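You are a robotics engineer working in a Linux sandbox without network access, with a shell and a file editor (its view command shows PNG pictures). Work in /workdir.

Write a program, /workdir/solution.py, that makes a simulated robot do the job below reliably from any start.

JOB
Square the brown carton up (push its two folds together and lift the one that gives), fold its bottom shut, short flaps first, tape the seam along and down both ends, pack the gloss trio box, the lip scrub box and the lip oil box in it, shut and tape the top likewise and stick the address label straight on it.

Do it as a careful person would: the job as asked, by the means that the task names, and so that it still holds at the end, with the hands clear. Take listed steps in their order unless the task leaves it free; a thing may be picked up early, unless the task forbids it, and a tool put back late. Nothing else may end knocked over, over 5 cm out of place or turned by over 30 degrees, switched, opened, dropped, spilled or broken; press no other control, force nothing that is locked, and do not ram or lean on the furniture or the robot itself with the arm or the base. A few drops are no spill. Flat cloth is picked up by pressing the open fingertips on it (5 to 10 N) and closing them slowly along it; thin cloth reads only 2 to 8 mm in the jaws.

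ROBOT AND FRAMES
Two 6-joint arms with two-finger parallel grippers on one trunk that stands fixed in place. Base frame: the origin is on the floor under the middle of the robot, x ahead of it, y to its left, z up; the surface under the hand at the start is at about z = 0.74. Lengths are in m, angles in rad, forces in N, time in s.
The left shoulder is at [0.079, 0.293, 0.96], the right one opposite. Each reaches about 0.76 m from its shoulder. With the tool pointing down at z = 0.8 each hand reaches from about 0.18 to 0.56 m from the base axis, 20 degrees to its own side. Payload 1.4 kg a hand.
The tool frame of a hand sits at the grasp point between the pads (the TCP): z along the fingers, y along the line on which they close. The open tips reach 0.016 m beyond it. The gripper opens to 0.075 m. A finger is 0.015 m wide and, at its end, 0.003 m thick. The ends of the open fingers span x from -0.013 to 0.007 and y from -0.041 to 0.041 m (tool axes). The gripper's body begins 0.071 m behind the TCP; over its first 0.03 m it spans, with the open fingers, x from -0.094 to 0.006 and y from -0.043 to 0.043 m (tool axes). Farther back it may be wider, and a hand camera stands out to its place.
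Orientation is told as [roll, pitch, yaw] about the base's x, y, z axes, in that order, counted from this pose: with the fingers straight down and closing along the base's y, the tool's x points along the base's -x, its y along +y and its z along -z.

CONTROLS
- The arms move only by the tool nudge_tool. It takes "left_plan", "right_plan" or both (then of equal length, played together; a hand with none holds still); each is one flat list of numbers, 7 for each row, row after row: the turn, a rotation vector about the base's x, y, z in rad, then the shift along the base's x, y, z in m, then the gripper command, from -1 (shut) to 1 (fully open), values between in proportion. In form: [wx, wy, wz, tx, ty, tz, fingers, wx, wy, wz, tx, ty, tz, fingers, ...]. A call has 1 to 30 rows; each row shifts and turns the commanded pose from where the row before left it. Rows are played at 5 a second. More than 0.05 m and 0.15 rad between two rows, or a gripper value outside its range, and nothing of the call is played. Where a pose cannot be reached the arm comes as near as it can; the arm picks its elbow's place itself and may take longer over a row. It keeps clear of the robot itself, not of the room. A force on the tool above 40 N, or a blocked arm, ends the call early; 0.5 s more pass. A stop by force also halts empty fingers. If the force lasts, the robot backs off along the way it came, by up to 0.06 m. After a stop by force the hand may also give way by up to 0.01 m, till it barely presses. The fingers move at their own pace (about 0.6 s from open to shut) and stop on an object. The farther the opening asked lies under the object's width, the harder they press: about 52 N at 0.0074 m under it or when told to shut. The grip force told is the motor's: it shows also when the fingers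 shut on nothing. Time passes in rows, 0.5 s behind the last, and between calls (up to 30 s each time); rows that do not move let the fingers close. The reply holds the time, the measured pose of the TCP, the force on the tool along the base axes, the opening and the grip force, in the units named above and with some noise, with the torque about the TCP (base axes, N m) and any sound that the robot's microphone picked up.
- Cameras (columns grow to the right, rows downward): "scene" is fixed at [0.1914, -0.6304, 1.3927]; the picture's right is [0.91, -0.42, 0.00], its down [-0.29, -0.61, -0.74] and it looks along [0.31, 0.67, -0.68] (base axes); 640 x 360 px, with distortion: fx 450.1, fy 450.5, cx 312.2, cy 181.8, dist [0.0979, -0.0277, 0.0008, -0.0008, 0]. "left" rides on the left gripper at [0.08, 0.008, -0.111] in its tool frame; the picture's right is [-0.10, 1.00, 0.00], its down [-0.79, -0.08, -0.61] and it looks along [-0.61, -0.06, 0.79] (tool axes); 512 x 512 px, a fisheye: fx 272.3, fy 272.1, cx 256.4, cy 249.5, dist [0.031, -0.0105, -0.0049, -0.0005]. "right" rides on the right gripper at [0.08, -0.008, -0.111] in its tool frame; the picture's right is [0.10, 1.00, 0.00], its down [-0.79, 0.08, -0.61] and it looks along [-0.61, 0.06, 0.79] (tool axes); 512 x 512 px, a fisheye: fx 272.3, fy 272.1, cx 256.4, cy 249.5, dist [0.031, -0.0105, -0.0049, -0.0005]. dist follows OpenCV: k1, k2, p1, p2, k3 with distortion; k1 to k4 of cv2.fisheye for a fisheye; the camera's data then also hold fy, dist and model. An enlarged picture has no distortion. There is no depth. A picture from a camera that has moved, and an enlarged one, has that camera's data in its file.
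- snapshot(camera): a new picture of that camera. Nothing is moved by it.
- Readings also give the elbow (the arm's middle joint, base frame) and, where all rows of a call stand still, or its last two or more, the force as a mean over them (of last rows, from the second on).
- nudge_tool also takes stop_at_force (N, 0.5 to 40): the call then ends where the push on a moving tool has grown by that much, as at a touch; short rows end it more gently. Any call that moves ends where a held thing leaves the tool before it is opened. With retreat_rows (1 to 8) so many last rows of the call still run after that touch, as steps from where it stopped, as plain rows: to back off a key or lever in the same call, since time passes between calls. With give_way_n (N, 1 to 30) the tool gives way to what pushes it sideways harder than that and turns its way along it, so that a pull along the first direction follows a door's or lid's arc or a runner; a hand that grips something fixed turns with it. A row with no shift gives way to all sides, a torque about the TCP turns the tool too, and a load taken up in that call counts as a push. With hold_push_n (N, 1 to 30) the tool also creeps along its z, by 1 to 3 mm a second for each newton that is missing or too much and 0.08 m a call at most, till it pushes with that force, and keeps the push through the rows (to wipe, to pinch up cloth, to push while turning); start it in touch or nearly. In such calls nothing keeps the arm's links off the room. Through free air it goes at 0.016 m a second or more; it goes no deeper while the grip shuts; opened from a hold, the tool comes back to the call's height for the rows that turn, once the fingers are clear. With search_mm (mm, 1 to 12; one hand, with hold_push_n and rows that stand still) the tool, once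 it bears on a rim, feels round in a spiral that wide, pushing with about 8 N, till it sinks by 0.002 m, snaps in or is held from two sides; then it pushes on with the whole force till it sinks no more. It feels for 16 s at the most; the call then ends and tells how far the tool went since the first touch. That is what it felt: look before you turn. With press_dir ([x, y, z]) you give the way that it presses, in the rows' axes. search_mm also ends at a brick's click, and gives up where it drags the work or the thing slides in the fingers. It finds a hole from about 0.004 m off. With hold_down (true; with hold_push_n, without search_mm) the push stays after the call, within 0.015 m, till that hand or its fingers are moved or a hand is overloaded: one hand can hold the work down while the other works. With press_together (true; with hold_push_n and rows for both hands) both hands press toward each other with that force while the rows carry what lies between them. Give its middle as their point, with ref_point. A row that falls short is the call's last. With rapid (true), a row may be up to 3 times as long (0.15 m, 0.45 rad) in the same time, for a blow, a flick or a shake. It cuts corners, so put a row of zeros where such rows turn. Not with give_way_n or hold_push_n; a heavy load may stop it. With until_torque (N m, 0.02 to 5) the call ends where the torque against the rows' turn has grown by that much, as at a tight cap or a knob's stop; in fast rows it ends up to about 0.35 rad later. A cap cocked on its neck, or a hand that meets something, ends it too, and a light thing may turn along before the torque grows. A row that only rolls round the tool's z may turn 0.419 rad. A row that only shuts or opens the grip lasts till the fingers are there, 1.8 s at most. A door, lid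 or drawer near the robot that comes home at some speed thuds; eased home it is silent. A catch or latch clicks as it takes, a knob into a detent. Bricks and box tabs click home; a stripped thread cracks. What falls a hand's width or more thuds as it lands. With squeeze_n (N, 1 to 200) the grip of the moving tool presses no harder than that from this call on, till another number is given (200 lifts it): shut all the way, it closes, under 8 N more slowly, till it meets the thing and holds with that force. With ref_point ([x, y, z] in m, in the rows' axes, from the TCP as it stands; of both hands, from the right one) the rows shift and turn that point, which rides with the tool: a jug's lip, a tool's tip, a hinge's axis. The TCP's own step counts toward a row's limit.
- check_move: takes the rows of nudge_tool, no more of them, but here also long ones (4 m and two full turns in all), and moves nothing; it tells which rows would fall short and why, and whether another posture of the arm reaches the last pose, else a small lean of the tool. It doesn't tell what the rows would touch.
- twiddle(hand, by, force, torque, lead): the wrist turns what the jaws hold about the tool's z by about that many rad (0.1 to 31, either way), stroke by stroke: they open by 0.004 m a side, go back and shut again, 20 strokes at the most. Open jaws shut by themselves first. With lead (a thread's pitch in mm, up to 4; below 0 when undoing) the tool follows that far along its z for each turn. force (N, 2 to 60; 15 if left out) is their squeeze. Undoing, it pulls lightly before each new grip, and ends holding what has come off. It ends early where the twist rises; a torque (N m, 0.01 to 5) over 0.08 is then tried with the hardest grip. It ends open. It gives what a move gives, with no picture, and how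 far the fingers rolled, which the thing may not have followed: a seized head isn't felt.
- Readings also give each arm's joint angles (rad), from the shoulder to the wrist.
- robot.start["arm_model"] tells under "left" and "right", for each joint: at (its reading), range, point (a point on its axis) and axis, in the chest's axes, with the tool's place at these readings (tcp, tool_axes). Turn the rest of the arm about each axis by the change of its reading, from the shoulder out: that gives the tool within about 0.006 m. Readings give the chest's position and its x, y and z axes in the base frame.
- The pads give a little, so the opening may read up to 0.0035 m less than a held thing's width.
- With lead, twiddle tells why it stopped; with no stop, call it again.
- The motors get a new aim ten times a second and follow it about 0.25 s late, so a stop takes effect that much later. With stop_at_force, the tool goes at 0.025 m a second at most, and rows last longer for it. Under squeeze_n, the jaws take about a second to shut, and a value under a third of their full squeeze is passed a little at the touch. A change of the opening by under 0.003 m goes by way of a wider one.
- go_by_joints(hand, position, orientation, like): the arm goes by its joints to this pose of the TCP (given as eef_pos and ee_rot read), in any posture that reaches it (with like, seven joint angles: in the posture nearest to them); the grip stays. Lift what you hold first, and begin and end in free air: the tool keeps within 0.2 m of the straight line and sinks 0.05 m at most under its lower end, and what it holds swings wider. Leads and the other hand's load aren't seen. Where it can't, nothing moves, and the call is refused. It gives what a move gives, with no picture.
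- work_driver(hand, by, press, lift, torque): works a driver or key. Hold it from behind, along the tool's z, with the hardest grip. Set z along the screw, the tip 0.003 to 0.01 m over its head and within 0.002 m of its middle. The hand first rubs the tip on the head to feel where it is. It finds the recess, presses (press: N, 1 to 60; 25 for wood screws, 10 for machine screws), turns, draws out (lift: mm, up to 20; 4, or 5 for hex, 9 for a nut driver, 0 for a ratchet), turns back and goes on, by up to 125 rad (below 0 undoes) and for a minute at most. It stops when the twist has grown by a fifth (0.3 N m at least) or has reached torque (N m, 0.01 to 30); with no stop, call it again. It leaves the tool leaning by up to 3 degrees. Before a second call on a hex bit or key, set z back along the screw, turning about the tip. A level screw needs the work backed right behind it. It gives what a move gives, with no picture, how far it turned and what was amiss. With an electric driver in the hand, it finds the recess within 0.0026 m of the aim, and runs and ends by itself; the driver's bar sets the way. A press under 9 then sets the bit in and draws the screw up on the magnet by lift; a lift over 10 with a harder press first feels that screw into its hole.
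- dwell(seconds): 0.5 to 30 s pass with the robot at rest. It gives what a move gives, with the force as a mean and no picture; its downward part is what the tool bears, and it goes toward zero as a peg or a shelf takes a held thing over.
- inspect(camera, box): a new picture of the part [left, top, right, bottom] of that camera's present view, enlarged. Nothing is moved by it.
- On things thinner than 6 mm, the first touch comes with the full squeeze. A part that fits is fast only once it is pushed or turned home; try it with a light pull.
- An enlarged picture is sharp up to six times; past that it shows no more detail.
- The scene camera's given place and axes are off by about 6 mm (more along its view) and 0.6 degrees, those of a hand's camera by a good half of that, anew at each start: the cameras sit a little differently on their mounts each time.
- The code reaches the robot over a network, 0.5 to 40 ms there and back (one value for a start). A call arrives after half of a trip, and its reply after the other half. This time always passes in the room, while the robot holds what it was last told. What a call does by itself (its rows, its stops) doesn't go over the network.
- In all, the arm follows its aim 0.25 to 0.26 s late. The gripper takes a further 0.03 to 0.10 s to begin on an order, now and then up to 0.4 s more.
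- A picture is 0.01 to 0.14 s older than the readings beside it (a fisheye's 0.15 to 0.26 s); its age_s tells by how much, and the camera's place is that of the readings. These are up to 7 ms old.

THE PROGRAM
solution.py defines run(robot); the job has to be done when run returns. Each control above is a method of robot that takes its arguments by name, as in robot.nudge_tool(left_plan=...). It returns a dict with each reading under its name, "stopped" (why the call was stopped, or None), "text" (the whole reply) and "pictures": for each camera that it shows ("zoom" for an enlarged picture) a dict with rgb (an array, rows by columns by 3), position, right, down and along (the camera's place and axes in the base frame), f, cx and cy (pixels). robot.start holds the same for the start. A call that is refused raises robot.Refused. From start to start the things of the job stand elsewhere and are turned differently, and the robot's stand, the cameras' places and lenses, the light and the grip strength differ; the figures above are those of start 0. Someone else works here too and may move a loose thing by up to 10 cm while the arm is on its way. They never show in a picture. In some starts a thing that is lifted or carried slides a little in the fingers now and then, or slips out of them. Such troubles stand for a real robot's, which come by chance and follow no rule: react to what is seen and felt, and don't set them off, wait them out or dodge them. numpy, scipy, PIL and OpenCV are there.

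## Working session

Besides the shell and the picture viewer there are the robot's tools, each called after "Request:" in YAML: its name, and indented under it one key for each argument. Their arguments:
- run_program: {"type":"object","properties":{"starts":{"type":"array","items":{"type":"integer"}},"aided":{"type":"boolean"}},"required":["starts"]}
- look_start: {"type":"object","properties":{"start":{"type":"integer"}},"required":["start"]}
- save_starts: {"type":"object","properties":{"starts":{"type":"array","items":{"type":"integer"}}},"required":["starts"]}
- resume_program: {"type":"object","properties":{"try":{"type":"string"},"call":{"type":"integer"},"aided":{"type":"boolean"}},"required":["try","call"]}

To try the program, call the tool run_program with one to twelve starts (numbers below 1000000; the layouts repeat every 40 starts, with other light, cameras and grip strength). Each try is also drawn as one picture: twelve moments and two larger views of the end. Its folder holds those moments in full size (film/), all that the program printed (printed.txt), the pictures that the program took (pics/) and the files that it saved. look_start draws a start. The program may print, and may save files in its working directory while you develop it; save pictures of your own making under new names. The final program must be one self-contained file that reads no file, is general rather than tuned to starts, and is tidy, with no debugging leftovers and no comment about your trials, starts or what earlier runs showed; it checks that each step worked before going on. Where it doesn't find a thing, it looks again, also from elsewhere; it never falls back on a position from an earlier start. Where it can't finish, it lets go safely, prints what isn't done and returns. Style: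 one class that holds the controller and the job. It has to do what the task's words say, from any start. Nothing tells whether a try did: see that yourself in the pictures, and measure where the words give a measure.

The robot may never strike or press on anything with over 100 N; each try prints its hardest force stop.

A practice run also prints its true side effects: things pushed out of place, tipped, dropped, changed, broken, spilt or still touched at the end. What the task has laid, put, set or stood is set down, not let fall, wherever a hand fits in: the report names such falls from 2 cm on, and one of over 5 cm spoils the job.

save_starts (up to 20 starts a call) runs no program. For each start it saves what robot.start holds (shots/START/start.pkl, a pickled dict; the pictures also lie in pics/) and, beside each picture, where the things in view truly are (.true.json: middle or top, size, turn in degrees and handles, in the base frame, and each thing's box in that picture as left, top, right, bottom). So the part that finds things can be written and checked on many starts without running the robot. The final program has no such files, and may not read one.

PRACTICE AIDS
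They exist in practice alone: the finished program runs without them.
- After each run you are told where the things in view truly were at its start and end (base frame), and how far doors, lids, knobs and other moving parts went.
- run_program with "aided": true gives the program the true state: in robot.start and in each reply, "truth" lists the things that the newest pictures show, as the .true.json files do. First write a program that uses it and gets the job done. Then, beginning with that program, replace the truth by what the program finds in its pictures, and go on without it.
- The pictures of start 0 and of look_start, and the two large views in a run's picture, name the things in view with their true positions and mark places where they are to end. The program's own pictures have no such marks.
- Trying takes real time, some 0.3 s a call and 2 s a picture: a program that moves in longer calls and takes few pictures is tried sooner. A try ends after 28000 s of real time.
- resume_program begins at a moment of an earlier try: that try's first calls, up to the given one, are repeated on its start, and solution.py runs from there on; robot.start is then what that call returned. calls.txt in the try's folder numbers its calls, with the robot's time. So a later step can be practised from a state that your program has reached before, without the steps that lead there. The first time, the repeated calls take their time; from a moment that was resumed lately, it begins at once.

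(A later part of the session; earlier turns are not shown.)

```bash
cd /workdir && sed -n 1,370p src/e_job.py
```

```text
    # ------------------------------------------------------------ handling things

    def free_spot(self, wish, needs, margin, ignore=(), avoid=None, reach=1):
        """The place nearest to the wish, within the left arm's reach, where the balls `needs` find room on the table."""
        spots = at_height(wish, TABLE + .03) + square_grid(25, .01).reshape(-1, 3)
        centres, radii = spots[:, None] + needs[:, :3], needs[:, 3]
        gaps = [(box_gap(box, centres) - radii).min(1) for name, box in self.room.items()
                if not name.startswith(('table', *ignore))]
        gaps += [ball_gap((centres, radii), avoid)] if avoid else []
        lack = np.maximum(-np.min(gaps, 0), 0) + np.maximum(length((spots - ARMS['left'].root)[:, :2]) - reach, 0)
        return spots[np.argmin(length((spots - wish) * (2, 1, 0)) + 10 * lack + 99 * ~self.on_table(spots, margin))]

    def ease_of(self, h, name, grasps):
        box = self.room[name]
        return self.rate(h, [[on(box, grasp, .07), on(box, grasp)] for grasp in grasps], (name,)).max()

    def pick(self, h, name, grasps, *goals):
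        """Takes the thing by the grasp that suits it best, also at the goals, and lifts it."""
        for _ in range(4):
            box = self.room[name]
            grasp = self.choose(h, grasps, lambda grasp: [on(at, grasp, lift) for at in (box, *goals) for lift in (.06, 0)], (name,))
            self.go(h, on(box, grasp, .07))
            moved_by = self.recognize(name, [self.snap(h)])
            if moved_by is None:
                self.locate(name, h)
            elif moved_by < .025:
                break
        else:
            raise Trouble(f'the {name} is not where it was seen')
        box = self.room[name]
        self.move({h: on(box, grasp, .04)})
        self.settle(h)
        self.move({h: on(box, grasp)}, .05)
        self.jaws(h, -1)
        if abs(self.width(h) + .002 - 2 * (HANDLE if name == 'tape gun' else box).half[1]) > .007:
            raise Trouble(f'the {name} is not in the jaws')
        self.hold(h, name, self.room.pop(name), grasp)
        self.move({h: on(box, self.held[h].grasp, .06)}, .05)
        self.check_hold(h)

    def hold(self, h, name, origin, grasp):
        balls = balls_of(name)
        self.held[h] = Load(name, origin, grasp._replace(grip=-1),
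                            np.c_[(balls[:, :3] - grasp.p) @ grasp.R, balls[:, 3]], GUN_WEIGHT if name == 'tape gun' else .6)

    def check_hold(self, h):
        if self.width(h) < .01:
            (name, origin, grasp, _, _), (p, R) = self.held[h], self.pose(h)[:2]
            self.held[h] = None
            self.room[name] = Box(at_height(p - R @ grasp.R.T @ grasp.p, origin.c[2]), yawed(yaw_of(R @ grasp.R[0])), origin.half)
            raise Trouble(f'the {name} has slipped out of the jaws')

    def set_down(self, h, goal):
        """Lowers what is held from just over its place till it bears, and opens the jaws a little."""
        name, _, grasp, _, weight = self.held[h]
        self.check_hold(h)
        self.trim(h)
        self.move({h: on(goal, grasp, .02)}, .06)
        self.check_hold(h)
        if self.lag(h)[2] < -.014:
            raise Trouble(f'the {name} meets something on its way down')
        self.trim(h)
        self.move({h: on(goal, grasp, 0, -EZ * (weight + 2))}, .03, rest=2)
        self.held[h], self.room[name] = None, goal
        self.target[h] = self.target[h]._replace(wrench=np.zeros(6))
        self.jaws(h, -1)
        self.jaws(h, opening(self.width(h) + (.03 if name == 'tape gun' else .013)))

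    def put(self, h, goal):
        self.go(h, on(goal, self.held[h].grasp, .06), .6)
        self.set_down(h, goal)
        self.move({h: shifted(self.wanted(h), EZ * .07)})

    def slide(self, name, goal, holds, force):
        """Presses fingertips on the thing and draws it to the goal."""
        box = self.room[name]
        for h in holds:
            self.arrive(h, finger_on(h, box, holds[h], .035))
        self.move({h: [finger_on(h, box, holds[h]), finger_on(h, box, holds[h], 0, -EZ * force)] for h in holds}, .04)
        for share in np.linspace(0, 1, int(apart(box, goal) / .05) + 2)[1:]:
            self.move({h: finger_on(h, between(box, goal, share), holds[h], 0, -EZ * force) for h in holds}, .06)
            for h in holds:
                self.trim(h, [EZ])
        self.move({h: [finger_on(h, goal, holds[h]), finger_on(h, goal, holds[h], .04)] for h in holds})
        self.room[name] = goal

    def rake(self, name):
        """Draws a box that lies too far off toward the left arm."""
        box = self.room[name]
        ways = heading(yaw_of(HANDY - box.c) + vec(0, 15, -15, 30, -30, 45, -45, 60, -60)[:, None])
        swept = corners(box) + ways[:, None, None] * np.linspace(.03, .1, 5)[:, None, None]
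        gaps = [box_gap(solid, swept).min((1, 2)) for other, solid in self.room.items() if other not in (name, 'table')]
        way = ways[np.argmax(np.minimum(np.min(gaps, 0), .02) - np.arange(len(ways)) * .0008)]
        goal = box._replace(c=box.c + way * .09)
        point = -way @ box.R
        point = point * .55 / np.abs(point / box.half).max() + EZ * box.half[2]
        hold = self.choose('left', holds_at([point]), lambda hold: [
            finger_on('left', box, hold, .035), finger_on('left', box, hold), finger_on('left', goal, hold)], (name,))
        self.slide(name, goal, {'left': hold}, 3.5)

    def shift_box(self, name, reach, avoid=None):
        """Carries a box to a free spot within that reach; one that cannot be grasped is only drawn nearer."""
        if self.ease_of('left', name, grasps_on(name, LEANING)) < .25:
            return self.rake(name)
        spot = self.free_spot(HANDY, np.array([[0, 0, 0, .07]]), .05, (name,), avoid, reach)
        self.pick('left', name, grasps_on(name, LEANING))
        grasp, azimuth = self.held['left'].grasp, yaw_of(spot - ARMS['left'].root)
        goals = [Box(at_height(spot, TABLE + THINGS[name].half[2]), yawed(azimuth + yaw + flip), THINGS[name].half)
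                 for yaw in (0, 20, -20, 45, -45, 70, -70) for flip in symmetries(name)]
        self.put('left', self.choose('left', goals, lambda goal: [on(goal, grasp, .06), on(goal, grasp, .02)]))

    def park(self, name):
        """Sees to it that a box lies out of the carton's way."""
        for _ in range(5):
            if (box_gap(self.locate(name, 'left'), self.zone[0]) - self.zone[1]).min() > -.01:
                return
            self.shift_box(name, .56, self.zone)

    def fetch(self, name):
        """Takes a box from straight above, first bringing it to where that can be done."""
        for _ in range(6):
            self.locate(name, 'left')
            if self.ease_of('left', name, grasps_on(name, UPRIGHT)) > .4:
                return self.pick('left', name, grasps_on(name, UPRIGHT))
            self.shift_box(name, .43)
        raise Trouble(f'the {name} does not come within reach')

    # ------------------------------------------------------------ getting ready

    def survey(self):
        """Finds the table and the things on it, and gauges the arms."""
        self.room['unseen'] = block((.6, 0, TABLE), (.45, 1, .1))
        views = self.overview(GLANCES)
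        self.gauge_wood(views)
        self.chart_room(views)
        self.find('flat carton', views)
        gauges = [view for h in HANDS for view in self.gauge(h, self.room['flat carton'].c, 8)]
        self.calibrate(gauges, True)
        views += gauges
        self.calibrate(views, False)
        self.chart_room(views)
        for name in (*BOXES, 'label feeder', 'tape gun'):
            self.find(name, views)
        del self.room['unseen']
        self.gun_home = self.locate('tape gun', 'right')
        self.rest('right')
        self.locate('label feeder', 'left')

    def make_room(self):
        """Chooses the places for the work and takes the boxes out of them."""
        loose, flat, feeder = (*BOXES, 'flat carton'), self.room['flat carton'], self.room['label feeder']
        way_to_label = feeder.c - feeder.R[:, 1] * vec(.1, .15, .2)[:, None], np.zeros(3)
        for work, (wish, yaw, balls, margin, reach) in WORK.items():
            balls = np.c_[balls[:, :3] @ yawed(yaw).T, balls[:, 3]]
            wish = self.spots[wish].c if wish in WORK else vec(*wish, 0)
            spot = self.free_spot(wish, balls, margin, loose, way_to_label if work == 'long flaps' else None, reach)
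            self.spots[work] = Box(at_height(spot, flat.c[2]), yawed(yaw), flat.half)
        zone = [(self.spots[work], WORK[work].balls) for work in WORK]
        zone += [(between(flat, self.spots['squaring'], share), FLAT_BALLS) for share in (.2, .4, .6, .8)]
        zone += [(self.spots['long flaps'], np.array([[0, .15, 0, .09]]))]
        self.zone = np.vstack([box.c + balls[:, :3] @ box.R.T for box, balls in zone]), np.hstack([balls[:, 3] for _, balls in zone])
        for name in sorted(BOXES, key=lambda name: length(self.room[name].c - ARMS['left'].root)):
            self.park(name)

    def lay_flat(self):
        """Slides the flat carton to its place, with a fold toward each hand."""
        for _ in range(4):
            flat, goal = self.locate('flat carton', *HANDS), self.spots['squaring']
            if apart(flat, goal) < .035:
                return
            options = {h: holds_at([vec(k * x, y, .002) for x in (.16, .11, .06, -.06) for y in (0, -.09, .09)])
                       for h, k in zip(HANDS, (-1, 1))}
            places = [between(flat, goal, share) for share in (0, .5, 1)]
            holds = self.choose_pair(options, lambda h, hold: [finger_on(h, flat, hold, .035)]
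                                     + [finger_on(h, box, hold) for box in places], ('flat carton',))
            self.slide('flat carton', goal, holds, 5)
        raise Trouble('the flat carton does not come to its place')

    # ------------------------------------------------------------ the carton

    def square(self):
        """Pushes the folds together, lifts the right one and holds the tube over-folded till it has set square."""
        if self.carton and self.carton.skew < -80:
            c, R, _, _ = self.carton
            self.carton, self.room = None, {name: box for name, box in self.room.items() if not name.startswith('carton')}
            self.room['flat carton'] = Box(at_height(c, TABLE + .007), yawed(yaw_of(R[:, 0])), THINGS['flat carton'].half)
        if self.carton is None:
            self.lay_flat()
            self.set_carton(lying(self.room['flat carton'], -88))
        u, _, w = self.carton.R.T
        start = self.carton.skew + 90
        base = at_height(self.carton.c + u * .08 * sin(self.carton.skew), TABLE) - w * .01
        level = {h: 0 for h in HANDS}

        def left(lean, out=0, lift=0, force=None):
            p = base - u * (.113 + out) + EZ * (lift + level['left'])
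            return tip(p, turn(-w * lean * DEG) @ frame_zx(-EZ, -w), -1, force)

        def right(angle, lean, out=0, lift=0, force=None):
            p = base + u * (.114 + out) + mix(u, EZ, angle) * .16 + EZ * (lift + level['right'] - .003)
            return tip(p, turn(w * lean * DEG) @ frame_zx(-EZ, u), -1, force)

        left_lean, right_lean = np.interp(start, (22, 93), (25, 42)), np.interp(start, (0, 75), (20, 0))
        flat = start < 8
        start = 0 if flat else start
        self.arrive('left', left(left_lean, .015, .04))
        self.arrive('right', right(start, right_lean, .018, .04))
        self.move({'left': left(left_lean, .011, 0, -EZ * 2.5), 'right': right(start, right_lean, .015, 0, -EZ * 2.5 * flat)}, .04, rest=2)
        for h in HANDS if flat else ():
            level[h] = -self.lag(h)[2] + (.0005 if h == 'right' else 0)
        self.move({'right': right(start, right_lean, .015, .002)})
        base = base - u * .011
        self.move({'right': right(start, right_lean, -.002, .001, -u * 2)}, .04)
        for push, angle, left_lean, right_lean in ((15, 0, 25, 20), (15, 22, 25, 15), (22, 22, 25, 15), (9, 45, 30, 10),
                                                   (6, 75, 35, 0), (5, 93, 42, 0)):
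            if angle >= min(start, 93):
                force = push * unit(u * .22 + mix(u, EZ, angle) * .16)
                self.move({'left': left(left_lean, 0, 0, force - EZ * 3), 'right': right(angle, right_lean, 0, 0, -force)}, .08, .4)
        force = 9 * mix(u, EZ, 70)
        self.move({'left': left(42, 0, 0, force - EZ * 3), 'right': right(97, 0, 0, 0, -force)}, .08)
        self.move({'left': [left(38, .03, .06), left(25, .12, .19)]})
        self.move({'right': [right(angle, 0, 0, 0, -7 * mix(u, EZ, steep)) for angle, steep in ((118, 75), (139, 80))]}, .06)
        self.wait(7)
        self.move({'right': [right(118, 0, 0, 0, -2 * mix(u, EZ, 75)), right(100, 0, .005), right(80, 0, .015),
                             right(80, 0, .03, .045)]}, .08)
        states = [lying(Box(base + w * .01 + u * .08, np.c_[u, w, EZ], None), skew) for skew in (0, -35, -62, -87)]
        self.set_carton(states[0])
        self.see_carton(states[1:], skew=10)
        if abs(self.carton.skew) > 7:
            raise Trouble('the carton does not stay square')

    def roll_path(self, axis, half, squeeze, most, after, h, grasp):
        """One hand's waypoints for a quarter turn of the carton about the axis, which runs from left to right.

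        The hand turns along by `most`. The fingertips bear beside the carton's middle, toward the side that is to come up,
        so that its weight helps it round.
        """
        before, (lean, flip, pitch) = self.carton, grasp
        swing = wrap(yaw_of(after.R @ (axis @ before.R)) - yaw_of(axis))

        def way(angle, out=0, lift=0, push=0):
            across = heading(yaw_of(axis) + swing * angle / 90)
            inward, front = across if h == 'left' else -across, np.cross(EZ, across)
            height = (before.c[2] - TABLE) * cos(angle) + (after.c[2] - TABLE) * sin(angle)
            middle = at_height(before.c + (after.c - before.c) * angle / 90, TABLE + height + lift)
            ahead = mix(front, -EZ, pitch + min(angle, most))
            R = frame_zx(mix(inward, ahead, lean), -ahead * flip)
            return poke(middle - mix(front, -EZ, angle - 10) * .022 - inward * (half + out), R, inward, push * inward)._replace(grip=.1)

        return ([way(0, .04, .02), way(0, .015), way(0), way(0, push=squeeze)]
                + [way(angle, 0, .025, squeeze) for angle in range(0, 91, 15)] + [way(90, 0, .002, squeeze), way(90), way(90, .035)])

    def roll(self, axis, half, squeeze, yaws):
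        """Takes the carton between both hands and tips it forward by a quarter turn; its axis ends at one of the yaws."""
        options, plans = {}, []
        for h in HANDS:
            grasps = list(product((40, 47, 33, 54), (1, -1), (25, 15, 35, 5, 45, 55, 65)))
            scores = self.rate(h, [self.roll_path(axis, half, 0, 0, self.carton, h, grasp)[2:3] for grasp in grasps], ('arm',), .01)
            options[h] = [grasp for grasp, score in zip(grasps, scores) if score > min(.4, scores.max() - .2)]
        for most, yaw, spot in product((90, 77, 64), yaws, (self.spots['short flaps'], self.spots['long flaps'])):
            states = [settled(self.carton._replace(c=spot.c, R=yawed(yaw - yaw_of(axis)) @ turn(-axis * angle * DEG) @ self.carton.R))
                      for angle in (90, 0, 180)]
            path = partial(self.roll_path, axis, half, squeeze, most, states[0])
            score, grasps = self.rate_pair(options, path, ('carton',))
            plans.append((score - (90 - most) * .005, grasps, path, states))
            if score > .25:
                break
        score, grasps, path, states = max(plans, key=lambda plan: plan[0])
        if score < -.4:
            raise Trouble('the hands find no way to turn the carton')
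        paths = {h: path(h, grasps[h]) for h in HANDS}
        for h in HANDS:
            self.go(h, paths[h][0])
        self.move({h: paths[h][1] for h in HANDS})
        self.settle(*HANDS)
        for first, last, speed in ((2, 4, .04), (4, 12, .15), (12, 14, .06)):
            self.move({h: paths[h][first:last] for h in HANDS}, speed, .7)
        self.set_carton(faced_up(states[0]))
        self.see_carton([faced_up(state) for state in states[1:]], skew=2 if self.carton.flaps.max() > 60 else 10)

    def stand_up(self):
        if self.carton.R[2, 2] < .5:
            if self.carton.skew < -8:
                self.square()
            self.roll(self.carton.R[:, 0], .1135, 4.5, (ACROSS, ACROSS - 10))
        if self.carton.R[2, 2] < .5:
            raise Trouble('the carton does not stand up')

    def turn_over(self):
        """Gives the carton quarter turns about the axis through its long walls till it stands on its taped end."""
        for _ in range(4):
            if self.carton.R[2, 2] > .5 and self.carton.flaps[1].min() > 60:
                return
            axis = self.carton.R[:, 1]
            self.roll(-axis * np.sign(axis[1]), .0835, 7, (-106, -112, -100))
        raise Trouble('the carton does not turn over')

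    def place_carton(self, work):
        """Leads the carton by one of its upright long flaps to the place for that work."""
        for _ in range(4):
            start = Box(self.carton.c, self.carton.R, vec(.11, .08, 0))
            goal = Box(at_height(self.spots[work].c, start.c[2]), self.spots[work].R, start.half)
            if apart(start, goal) < .025:
                return
            grasps = []
            for along, lean, side, flip in product((0, -.045, .045), (0, -15, 15, -30, 30, -45, 45), (1, -1), (1, -1)):
                flap = mix(EZ, -EY * side, self.carton.flaps[0, 2 + (side < 0)])
                grasps.append(Way(vec(along, .0815 * side, .05) + flap * .062,
                                  frame_zy(mix(-flap, EX, lean), np.cross(flap, EX) * flip), 0))
            plans = {h: self.best_of(h, grasps, lambda grasp: [on(start, grasp, .04), on(start, grasp), on(goal, grasp),
                                                               on(goal, grasp, .04)], ('carton', 'arm')) for h in HANDS}
            h = max(HANDS, key=lambda h: plans[h][0] + .2 * (h == 'left'))
            score, grasp = plans[h]
            if score < -.45:
                raise Trouble('the hands find no way to lead the carton')
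            self.rest(OTHER[h])
            self.arrive(h, on(start, grasp, .04))
            self.move({h: on(start, grasp)}, .06)
            self.jaws(h, -1)
            pinch = grasp._replace(grip=-1)
            self.move({h: [on(between(start, goal, share), pinch, .005) for share in (0, .5, 1)]}, .08, .4)
            self.trim(h, [EZ])
            self.move({h: on(goal, pinch)})
            self.jaws(h, 0)
            self.move({h: on(goal, grasp, .05)})
            self.set_carton(self.carton._replace(c=goal.c, R=goal.R))
            self.see_carton(skew=2 if self.carton.flaps.max() > 60 else 6)
        raise Trouble('the carton does not come to its place')

    def flap_way(self, kind, h, R, angle, out=0, force=None, radius=.06):
        """Shut fingers on the outside of the upper flap on that hand's side; a radius below 0 is on its wall."""
        inward, face = self.flap_axes(kind, h, angle)
        half, height = (.11, .0465) if kind == 'short' else (.08, .05)
        hinge = self.carton.c + EZ * height - inward * half
        return poke(hinge + mix(EZ, inward, angle) * radius - face * (BOARD + out), R, face, force)

    def flap_axes(self, kind, h, angle):
        """The way into the carton from that flap's wall, and the way in which the flap folds at that angle."""
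        inward = (self.carton.R[:, 0] if kind == 'short' else -self.carton.R[:, 1]) * (1 if h == 'left' else -1)
        return inward, mix(inward, -EZ, angle)

    def set_flaps(self, kind, angle):
        flaps = self.carton.flaps.copy()
        flaps[0, slice(0, 2) if kind == 'short' else slice(2, 4)] = angle
        self.set_carton(self.carton._replace(flaps=flaps))

    def fold_pair(self, kind, usual):
        """Folds two flaps down one after the other, while the other hand backs the opposite wall."""
        def push(h, R, *where):
            return self.flap_way(kind, h, R, *where)

        def back(h, R, out=0, force=None):
            return push(h, R, 0, out, force, -.02)

        def path(h, R):
            work, wait = [push(h, R, 0, .025), push(h, R, 0), push(h, R, 90)], [back(h, R, .025)] + [back(h, R, .005)] * 2
            return work + wait if h == 'right' else wait + work

        options = {}
        for h in HANDS:
            inward = self.flap_axes(kind, h, 0)[0]
            along = np.cross(EZ, inward)
            away = along * np.sign(along @ (self.carton.c - ARMS[h].root))
            options[h] = [R for k in (0, .6, 1.2) for R in fan(inward * .9 + away * k - EZ, along, (13,), (0, 180, 30, -30, 150, 210))]
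        Rs = self.choose_pair(options, path, ('carton upper ' + kind,))
        self.go('right', push('right', Rs['right'], 0, .025))
        self.go('left', back('left', Rs['left'], .025))
        for h, other in (('right', 'left'), ('left', 'right')):
            R, size, angle = Rs[h], usual, -6
```

```bash
cd /workdir && sed -n 371,720p src/e_job.py
```

```text
            self.settle(*HANDS)
            self.move({h: push(h, R, 0), other: back(other, Rs[other])}, .06)
            for _ in range(12):
                aim = min(angle + 20, 90)
                inward, face = self.flap_axes(kind, h, aim)
                force = size * (face - mix(EZ, inward, aim) * .4 * cos(aim))
                self.move({h: push(h, R, aim, 0, force), other: back(other, Rs[other], 0, -inward * (force @ inward))}, .05)
                lag = self.lag(h) @ face
                self.trim(h, [face])
                self.trim(other, [inward])
                size, angle = np.clip(size + 150 * lag, usual * .5, usual * 1.6), max(aim - lag / .06 / DEG, 0)
                if aim == 90 and angle > 79:
                    break
            else:
                raise Trouble(f'a {kind} flap does not go down')
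            self.wait(4)
            self.move({h: [push(h, R, 65, 0, size * .3 * self.flap_axes(kind, h, 65)[1]), push(h, R, 40, .005),
                           push(h, R, 15, .02, None, .07), push(h, R, 0, .025)],
                       other: [back(other, Rs[other])] * 3 + [back(other, Rs[other], .025)]}, .08)
            if h == 'right':
                self.move({h: back(h, R, .025), other: push(other, Rs[other], 0, .025)})
        self.set_flaps(kind, 50)

    def sink_short_flaps(self):
        """Presses both short flaps far into the carton, so that they spring back no farther than level."""
        def push(h, option, angle, out=0, force=None):
            way = self.flap_way('short', h, option[0], angle, out, force, .062)
            return shifted(way, self.carton.R[:, 1] * option[1])

        options, sizes = {}, {h: 6 for h in HANDS}
        for h in HANDS:
            inward = self.flap_axes('short', h, 0)[0]
            options[h] = list(product(fan(mix(-EZ, inward, 22) + self.carton.R[:, 1] * .1, -inward, (10,)), (0, -.035)))
        chosen = self.choose_pair(options, lambda h, option: [push(h, option, angle) for angle in (20, 90, 115, 140)],
                                  ('carton upper short',), .01)
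        for h in HANDS:
            self.arrive(h, push(h, chosen[h], 30, .02))
        for angle in (45, 60, 75, 90, 105, 120, 130, 142):
            faces = {h: self.flap_axes('short', h, angle)[1] for h in HANDS}
            share = min((angle - 45) / 40, 1)
            self.move({h: push(h, chosen[h], angle, 0, share * sizes[h] * faces[h]) for h in HANDS}, .04)
            for h in HANDS:
                sizes[h] = np.clip(sizes[h] + 200 * share * self.lag(h) @ faces[h], 3, 12)
                self.trim(h, [faces[h]])
        self.wait(10)
        self.move({h: [push(h, chosen[h], 115, 0, 2.4 * self.flap_axes('short', h, 115)[1]), push(h, chosen[h], 85),
                       push(h, chosen[h], 50, .02), push(h, chosen[h], 20, .03)] for h in HANDS}, .07)
        self.set_flaps('short', 90)

    def fold_short_flaps(self):
        self.place_carton('short flaps')
        if self.carton.flaps[0, :2].min() < 35:
            self.fold_pair('short', 6)
        self.sink_short_flaps()
        self.see_carton(flaps=(10, 10, 3, 3))
        if self.carton.flaps[0, :2].min() < 78:
            raise Trouble('the short flaps do not stay down')

    def fold_long_flaps(self):
        if self.carton.flaps[0, 2:].max() < 20:
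            self.place_carton('long flaps')
        self.fold_pair('long', 9)
        self.see_carton(flaps=(3, 3, 10, 10))
        if self.carton.flaps[0, 2:].min() < 38:
            raise Trouble('the long flaps spring back too far')

    # ------------------------------------------------------------ taping

    def shift_gun(self, goal):
        self.pick('right', 'tape gun', gun_grasps(1), goal)
        self.put('right', goal)
        return self.locate('tape gun', 'right')

    def take_gun(self):
        """Takes the gun as it is held for taping, first turning it on the table if that grasp is out of reach."""
        gun, root = self.locate('tape gun', 'right'), ARMS['right'].root
        if self.ease_of('right', 'tape gun', gun_grasps(-1)) < .3:
            azimuth = yaw_of(gun.c - root) - 6
            R = yawed(azimuth + 78)
            wish = root + heading(azimuth) * min(length((gun.c - root)[:2]), .41) + R[:, 0] * .045
            spot = self.free_spot(wish, np.c_[GUN_BALLS[:, :3] @ R.T, GUN_BALLS[:, 3] + .03], .07, ('tape gun',))
            self.shift_gun(Box(at_height(spot, gun.c[2]), R, gun.half))
        self.pick('right', 'tape gun', gun_grasps(-1))

    def put_gun_back(self):
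        gun = self.locate('tape gun', 'right')
        for _ in range(3):
            if apart(gun, self.gun_home) < .03:
                return self.rest('right')
            gun = self.shift_gun(self.gun_home)
        raise Trouble('the tape gun does not come back to its place')

    def gun_way(self, along, over, pitch, force=None):
        """The roller that far along the seam from its middle and over the carton's top, the gun's nose pitched down."""
        ahead, grasp = -self.carton.R[:, 0], self.held['right'].grasp
        nose, up = -mix(ahead, EZ, pitch), mix(EZ, -ahead, pitch)
        return tip(self.carton.c + ahead * along + EZ * (TOP + over), np.c_[nose, up, np.cross(nose, up)] @ grasp.R, -1,
                   force, (ROLLER - grasp.p) @ grasp.R)

    def beside_gun(self, options, way_of, places):
        """The option for the left hand that leaves most room for the gun at these places."""
        return self.choose_pair({'left': options, 'right': [None]}, lambda h, option: [
            way_of(option) if h == 'left' else self.gun_way(*place) for place in places], ('carton',))['left']

    def hold_long_flaps(self):
        """Presses both long flaps shut with the open left hand, near the seam's far end."""
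        u, f, _ = self.carton.R.T
        p = self.carton.c + EZ * TOP - u * .06
        R = self.beside_gun([frame_zy(mix(-EZ, u, lean), f * k) for lean in (40, 35, 45, 30) for k in (1, -1)],
                            lambda R: tip(p + EZ * .004, R, .3), [(-.07, .012, 75), (-.02, .012, 78)])
        self.arrive('left', tip(p + EZ * .075, R, 1))
        hold = tip(p + EZ * .004, R, .3, -EZ * 16)
        self.move({'left': [tip(p + EZ * .045, R, 1), tip(p + EZ * .025, R, .6, -EZ * 10), hold]}, .03)
        if self.lag('left')[2] < -.014:
            raise Trouble('the long flaps do not go down')
        self.set_flaps('long', 90)
        return hold

    def hold_beside_seam(self):
        """Takes the left hand off the seam's far end and sets it beside the part that is taped."""
        u, f, _ = self.carton.R.T
        self.move({'left': [self.wanted('left'), shifted(self.wanted('left'), (EZ - u) * .03)]}, .05)
        p = self.carton.c + EZ * TOP + f * .06 + u * .03
        R = self.beside_gun(fan(u * .5 - f * .5 - EZ, f), lambda R: poke(p, R, -EZ),
                            [(-.02, .012, 78), (.03, .012, 62), (.07, .012, 47), (.113, .012, 40), (.125, -.05, 50)])
        self.arrive('left', poke(p + EZ * .03, R, -EZ))
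        hold = poke(p, R, -EZ, -EZ * 12)
        self.move({'left': [poke(p, R, -EZ), hold]}, .04)
        return hold

    def roll_on(self, hold, along, over, pitch, push=None, pull=0):
        """One step with the gun, pushing against the carton and pulling on the tape; tells where the roller has got to."""
        ahead = -self.carton.R[:, 0]
        force = np.zeros(3) + pull + (0 if push is None else push)
        way = self.gun_way(along, over, pitch, force)
        self.move({'right': way, 'left': hold._replace(force=hold.force - ahead * (force @ ahead))}, .04, .3)
        self.check_hold('right')
        lag = self.lag('right', way.at)
        self.trim('right', [] if push is None else [unit(push)], way.at)
        return along - lag @ ahead, over - lag[2]

    def lay_tape(self):
        """Rolls the tape up one end, along the seam and down the other end, and cuts it."""
        ahead, hold = -self.carton.R[:, 0], self.hold_long_flaps()
        for along in (-.165, -.15, -.138):
            self.roll_on(hold, along, -.045, 72)
        wall = self.roll_on(hold, -.1255, -.045, 72, ahead * 5)[0]
        for over in (-.035, -.025, -.015, -.005):
            self.roll_on(hold, wall, over, 72, ahead * 4, EZ * 2)
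        self.roll_on(hold, wall, .01, 72, ahead, EZ * 2)
        self.roll_on(hold, wall + .004, .02, 72, None, EZ + ahead * .5)
        self.roll_on(hold, wall + .014, .018, 72)
        self.roll_on(hold, wall + .017, .012, 72, -EZ * 4)
        for along, pitch in ((-.1, 74), (-.085, 75), (-.065, 76), (-.043, 78), (-.02, 78)):
            self.roll_on(hold, along + wall + .1255, .012, pitch, -EZ * 5, ahead * 2)
        hold = self.hold_beside_seam()
        for along, pitch in ((.005, 71), (.03, 62), (.05, 54), (.07, 47), (.09, 42)):
            along, top = self.roll_on(hold, along + wall + .1255, .012, pitch, -EZ * 5, ahead * 1.5)
        for aim in np.arange(along + .006, wall + .265, .006):
            along, over = self.roll_on(hold, aim, top, 40, -EZ * np.interp(aim - wall, (.235, .26), (3.5, 7)), ahead * 1.5)
            if over < top - .009:
                break
        self.heard = ''
        for depth in (.024, .036, .048, .06):
            along, over = self.roll_on(hold, along, min(top - depth, over), 40, -ahead * 4, -EZ)
        for pitch in (48, 56, 64, 72):
            if 'snap' not in self.heard:
                along, over = self.roll_on(hold, along, top - .06, pitch, -ahead * 3, -EZ)
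        if 'snap' not in self.heard:
            raise Trouble('the tape is not cut')
        self.bias['right'] = np.zeros(6)
        self.move({'right': [self.gun_way(along + .035, top - .055, 48), self.gun_way(along + .035, .05, 55)]}, .08)
        self.move({'left': [self.wanted('left'), shifted(self.wanted('left'), EZ * .04)]})

    def tape(self):
        """Tapes the upper end, once more if the tape has gaps, and lays the gun down."""
        for _ in range(3):
            if self.carton.flaps[0, 2:].min() > 72 and self.is_taped():
                return
            self.rest('left')
            self.take_gun()
            self.go('right', self.gun_way(-.18, -.03, 72), .6)
            self.see_gun_in_hand()
            self.move({'right': self.gun_way(-.175, -.04, 72)}, .04)
            self.settle('right')
            self.lay_tape()
            self.rest('left')
            self.put('right', self.held['right'].origin)
            self.see_carton(flaps=(.1, .1, 6, 6))
        if not self.is_taped():
            print('The tape has gaps.')

    # ------------------------------------------------------------ packing and labelling

    def pack(self, name):
        """Lays a box in the carton; the hand passes the flaps' rim with its broad palm first, then with its camera."""
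        if length(self.room[name].c - self.carton.c) < .15 and self.is_packed(name):
            del self.room[name]
            return
        self.place_carton('packing')
        self.rest('right')
        self.fetch(name)
        grasp, (across, over), half = self.held['left'].grasp, STOWAGE[name], THINGS[name].half
        c, R, _, _ = self.carton
        lean_axis, rim = np.cross(unit(at_height(c - ARMS['left'].root, 0)), EZ), c[2] + .05 + FLAP

        def goal_of(option):
            return Box(c + R @ vec(0, across, over + half[2] - .0465), R @ yawed(option[1]), half)

        def path(option):
            last = on(goal_of(option), grasp, .02)
            return [Way(at_height(last.p + last.R[:, 0] * ahead - R[:, 1] * across * inward, max(rim + height, last.p[2])),
                        turn(lean_axis * option[0] * share * DEG) @ last.R)
                    for height, ahead, inward, share in ((.055, .01, .5, 1), (-.02, .02, .5, .5), (-.075, .02, .5, 0),
                                                         (-.088, -.008, .3, 0), (-.125, -.008, 0, 0))]

        option = self.choose('left', list(product((0, 10, 20, 30), symmetries(name))), path, ('carton',))
        ways = path(option)
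        self.arrive('left', ways[0], .6)
        self.check_hold('left')
        try:
            self.move({'left': ways[1:3]}, .08)
            if self.lag('left')[2] < -.014:
                raise Trouble('the hand meets the rim of the carton')
            self.trim('left')
            self.move({'left': ways[3:]}, .06)
            self.set_down('left', goal_of(option))
        finally:
            ways = [on(goal_of(option), grasp._replace(grip=None), .02)] + ways[:0:-1]
            self.move({'left': [way for way in ways if way.p[2] > self.pose('left').p[2]] + path(option)[:1]})
        if not self.is_packed(name):
            raise Trouble(f'the {name} is not seen in the carton')
        del self.room[name]
        self.see_carton()

    def label(self):
        """Takes the label off its feeder by the free end, lays it on the carton's top and presses it down."""
        self.rest('right')
        feeder = self.locate('label feeder', 'left')

        def pinch(R, back, lift=0, grip=0):
            return tip(feeder.c + feeder.R @ (LABEL.c - EY * (.043 + back)) + EZ * lift, feeder.R @ R, grip)

        def lay(R, angle, lift=0):
            edge = place.c + place.R[:, 0] * .057
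            return tip(edge + mix(-place.R[:, 0], EZ, angle) * .1 + EZ * lift, place.R @ yawed(-90) @ R, -1)

        place = Box(self.carton.c + self.carton.R @ vec(0, .032, TOP), self.carton.R, THINGS['label'].half)
        R = self.choose('left', [frame_zy(mix(EY, -EZ, pitch), EZ * k) for pitch in (27, 22, 33) for k in (1, -1)],
                        lambda R: [pinch(R, .04), pinch(R, 0), pinch(R, 0, .09), lay(R, 42, .05), lay(R, 5)],
                        ('label feeder', 'carton upper'))
        self.go('left', pinch(R, .045))
        self.move({'left': pinch(R, .03)}, .04)
        self.settle('left')
        self.move({'left': pinch(R, 0)}, .03)
        self.jaws('left', -1)
        self.move({'left': [pinch(R, -back, lift, -1) for back, lift in ((.003, .02), (.01, .05), (.02, .09), (0, .15))]}, .04)
        self.move({'left': lay(R, 42, .06)}, .08, .4)
        self.settle('left')
        for angle, lift in ((42, .015), (36, 0), (20, 0), (5, 0)):
            self.move({'left': lay(R, angle, lift)}, .03)
            self.trim('left', [] if lift else [EZ])
        u, f, _ = place.R.T
        Q = self.choose('right', fan(f * .5 - u * .3 - EZ, f), lambda Q: [
            poke(place.c + u * along + EZ * lift, Q, -EZ) for along, lift in ((.01, .04), (.01, 0), (.04, 0))], ('carton upper',))

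        def dab(along, across):
            p = place.c + u * along + f * across
            return [poke(p + EZ * .02, Q, -EZ), poke(p, Q, -EZ), poke(p, Q, -EZ, -EZ * 6)]

        self.arrive('right', shifted(dab(.01, 0)[0], EZ * .02))
        self.move({'right': dab(.01, 0)}, .04)
        self.jaws('left', -.7)
        self.move({'left': [shifted(self.wanted('left'), shift) for shift in (-u * .03, EZ * .04 - u * .06)]}, .03)
        self.rest('left')
        last = dab(.01, 0)
        for spot in ((.042, .02), (.042, -.02), (-.012, -.02), (-.012, .02), (-.043, .02), (-.043, -.02)):
            self.move({'right': last[1::-1] + dab(*spot)}, .06, rest=2)
            last = dab(*spot)
        self.move({'right': last[1::-1] + [shifted(last[0], EZ * .03)]})
        self.see_carton()

    # ------------------------------------------------------------ the job

    def steps(self):
        def shut(end):
            return [(f"fold the {end}'s short flaps", self.fold_short_flaps), (f"fold the {end}'s long flaps", self.fold_long_flaps),
                    (f'tape the {end}', self.tape)]

        return [('find the things', self.survey), ('make room', self.make_room), ('square the carton up', self.square),
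                ('stand the carton bottom up', self.stand_up), *shut('bottom'),
                ('turn the carton over', self.turn_over),
                *[(f'pack the {name}', lambda name=name: self.pack(name)) for name in BOXES], *shut('top'),
                ('put the tape gun back', self.put_gun_back), ('stick the label on', self.label)]

    def withdraw(self):
        """Backs the hands off, puts back what they hold and brings them to rest."""
        for h in HANDS:
            with suppress(Trouble):
                if self.held[h]:
                    self.check_hold(h)
            self.stay(h, -1 if self.held[h] else opening(self.width(h) + .012))
            p, R = self.pose(h)[:2]
            with suppress(Trouble):
                self.jaws(h, self.target[h].grip)
                if self.clearance(h, self.target[h].q, ignore=('arm',)) < .02:
                    self.move({h: Way(p + EZ * .04 - R[:, 2] * .03, R)}, .06)
        for h in sorted(HANDS, key=lambda h: bool(self.held[h])):
            with suppress(Trouble):
                if self.held[h]:
                    self.put(h, self.held[h].origin)
                self.rest(h)

    def attempt(self, name, step):
        for _ in range(3):
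            try:
                step()
                return True
            except (Trouble, self.robot.Refused) as trouble:
                print(f'Trying to {name}: {trouble}.')
            self.withdraw()
            if any(self.held.values()):
                break
            if self.carton:
                with suppress(Trouble):
                    self.see_carton([self.carton._replace(flaps=vec(stage, self.carton.flaps[1])) for stage in STAGES], 6, 12)
        return False

    def work(self):
        steps = self.steps()
        while steps and self.attempt(*steps[0]):
            steps.pop(0)
        self.withdraw()
        if steps:
            print('Not done:', '; '.join(name for name, _ in steps))


def run(robot):
    Packer(robot).work()
```

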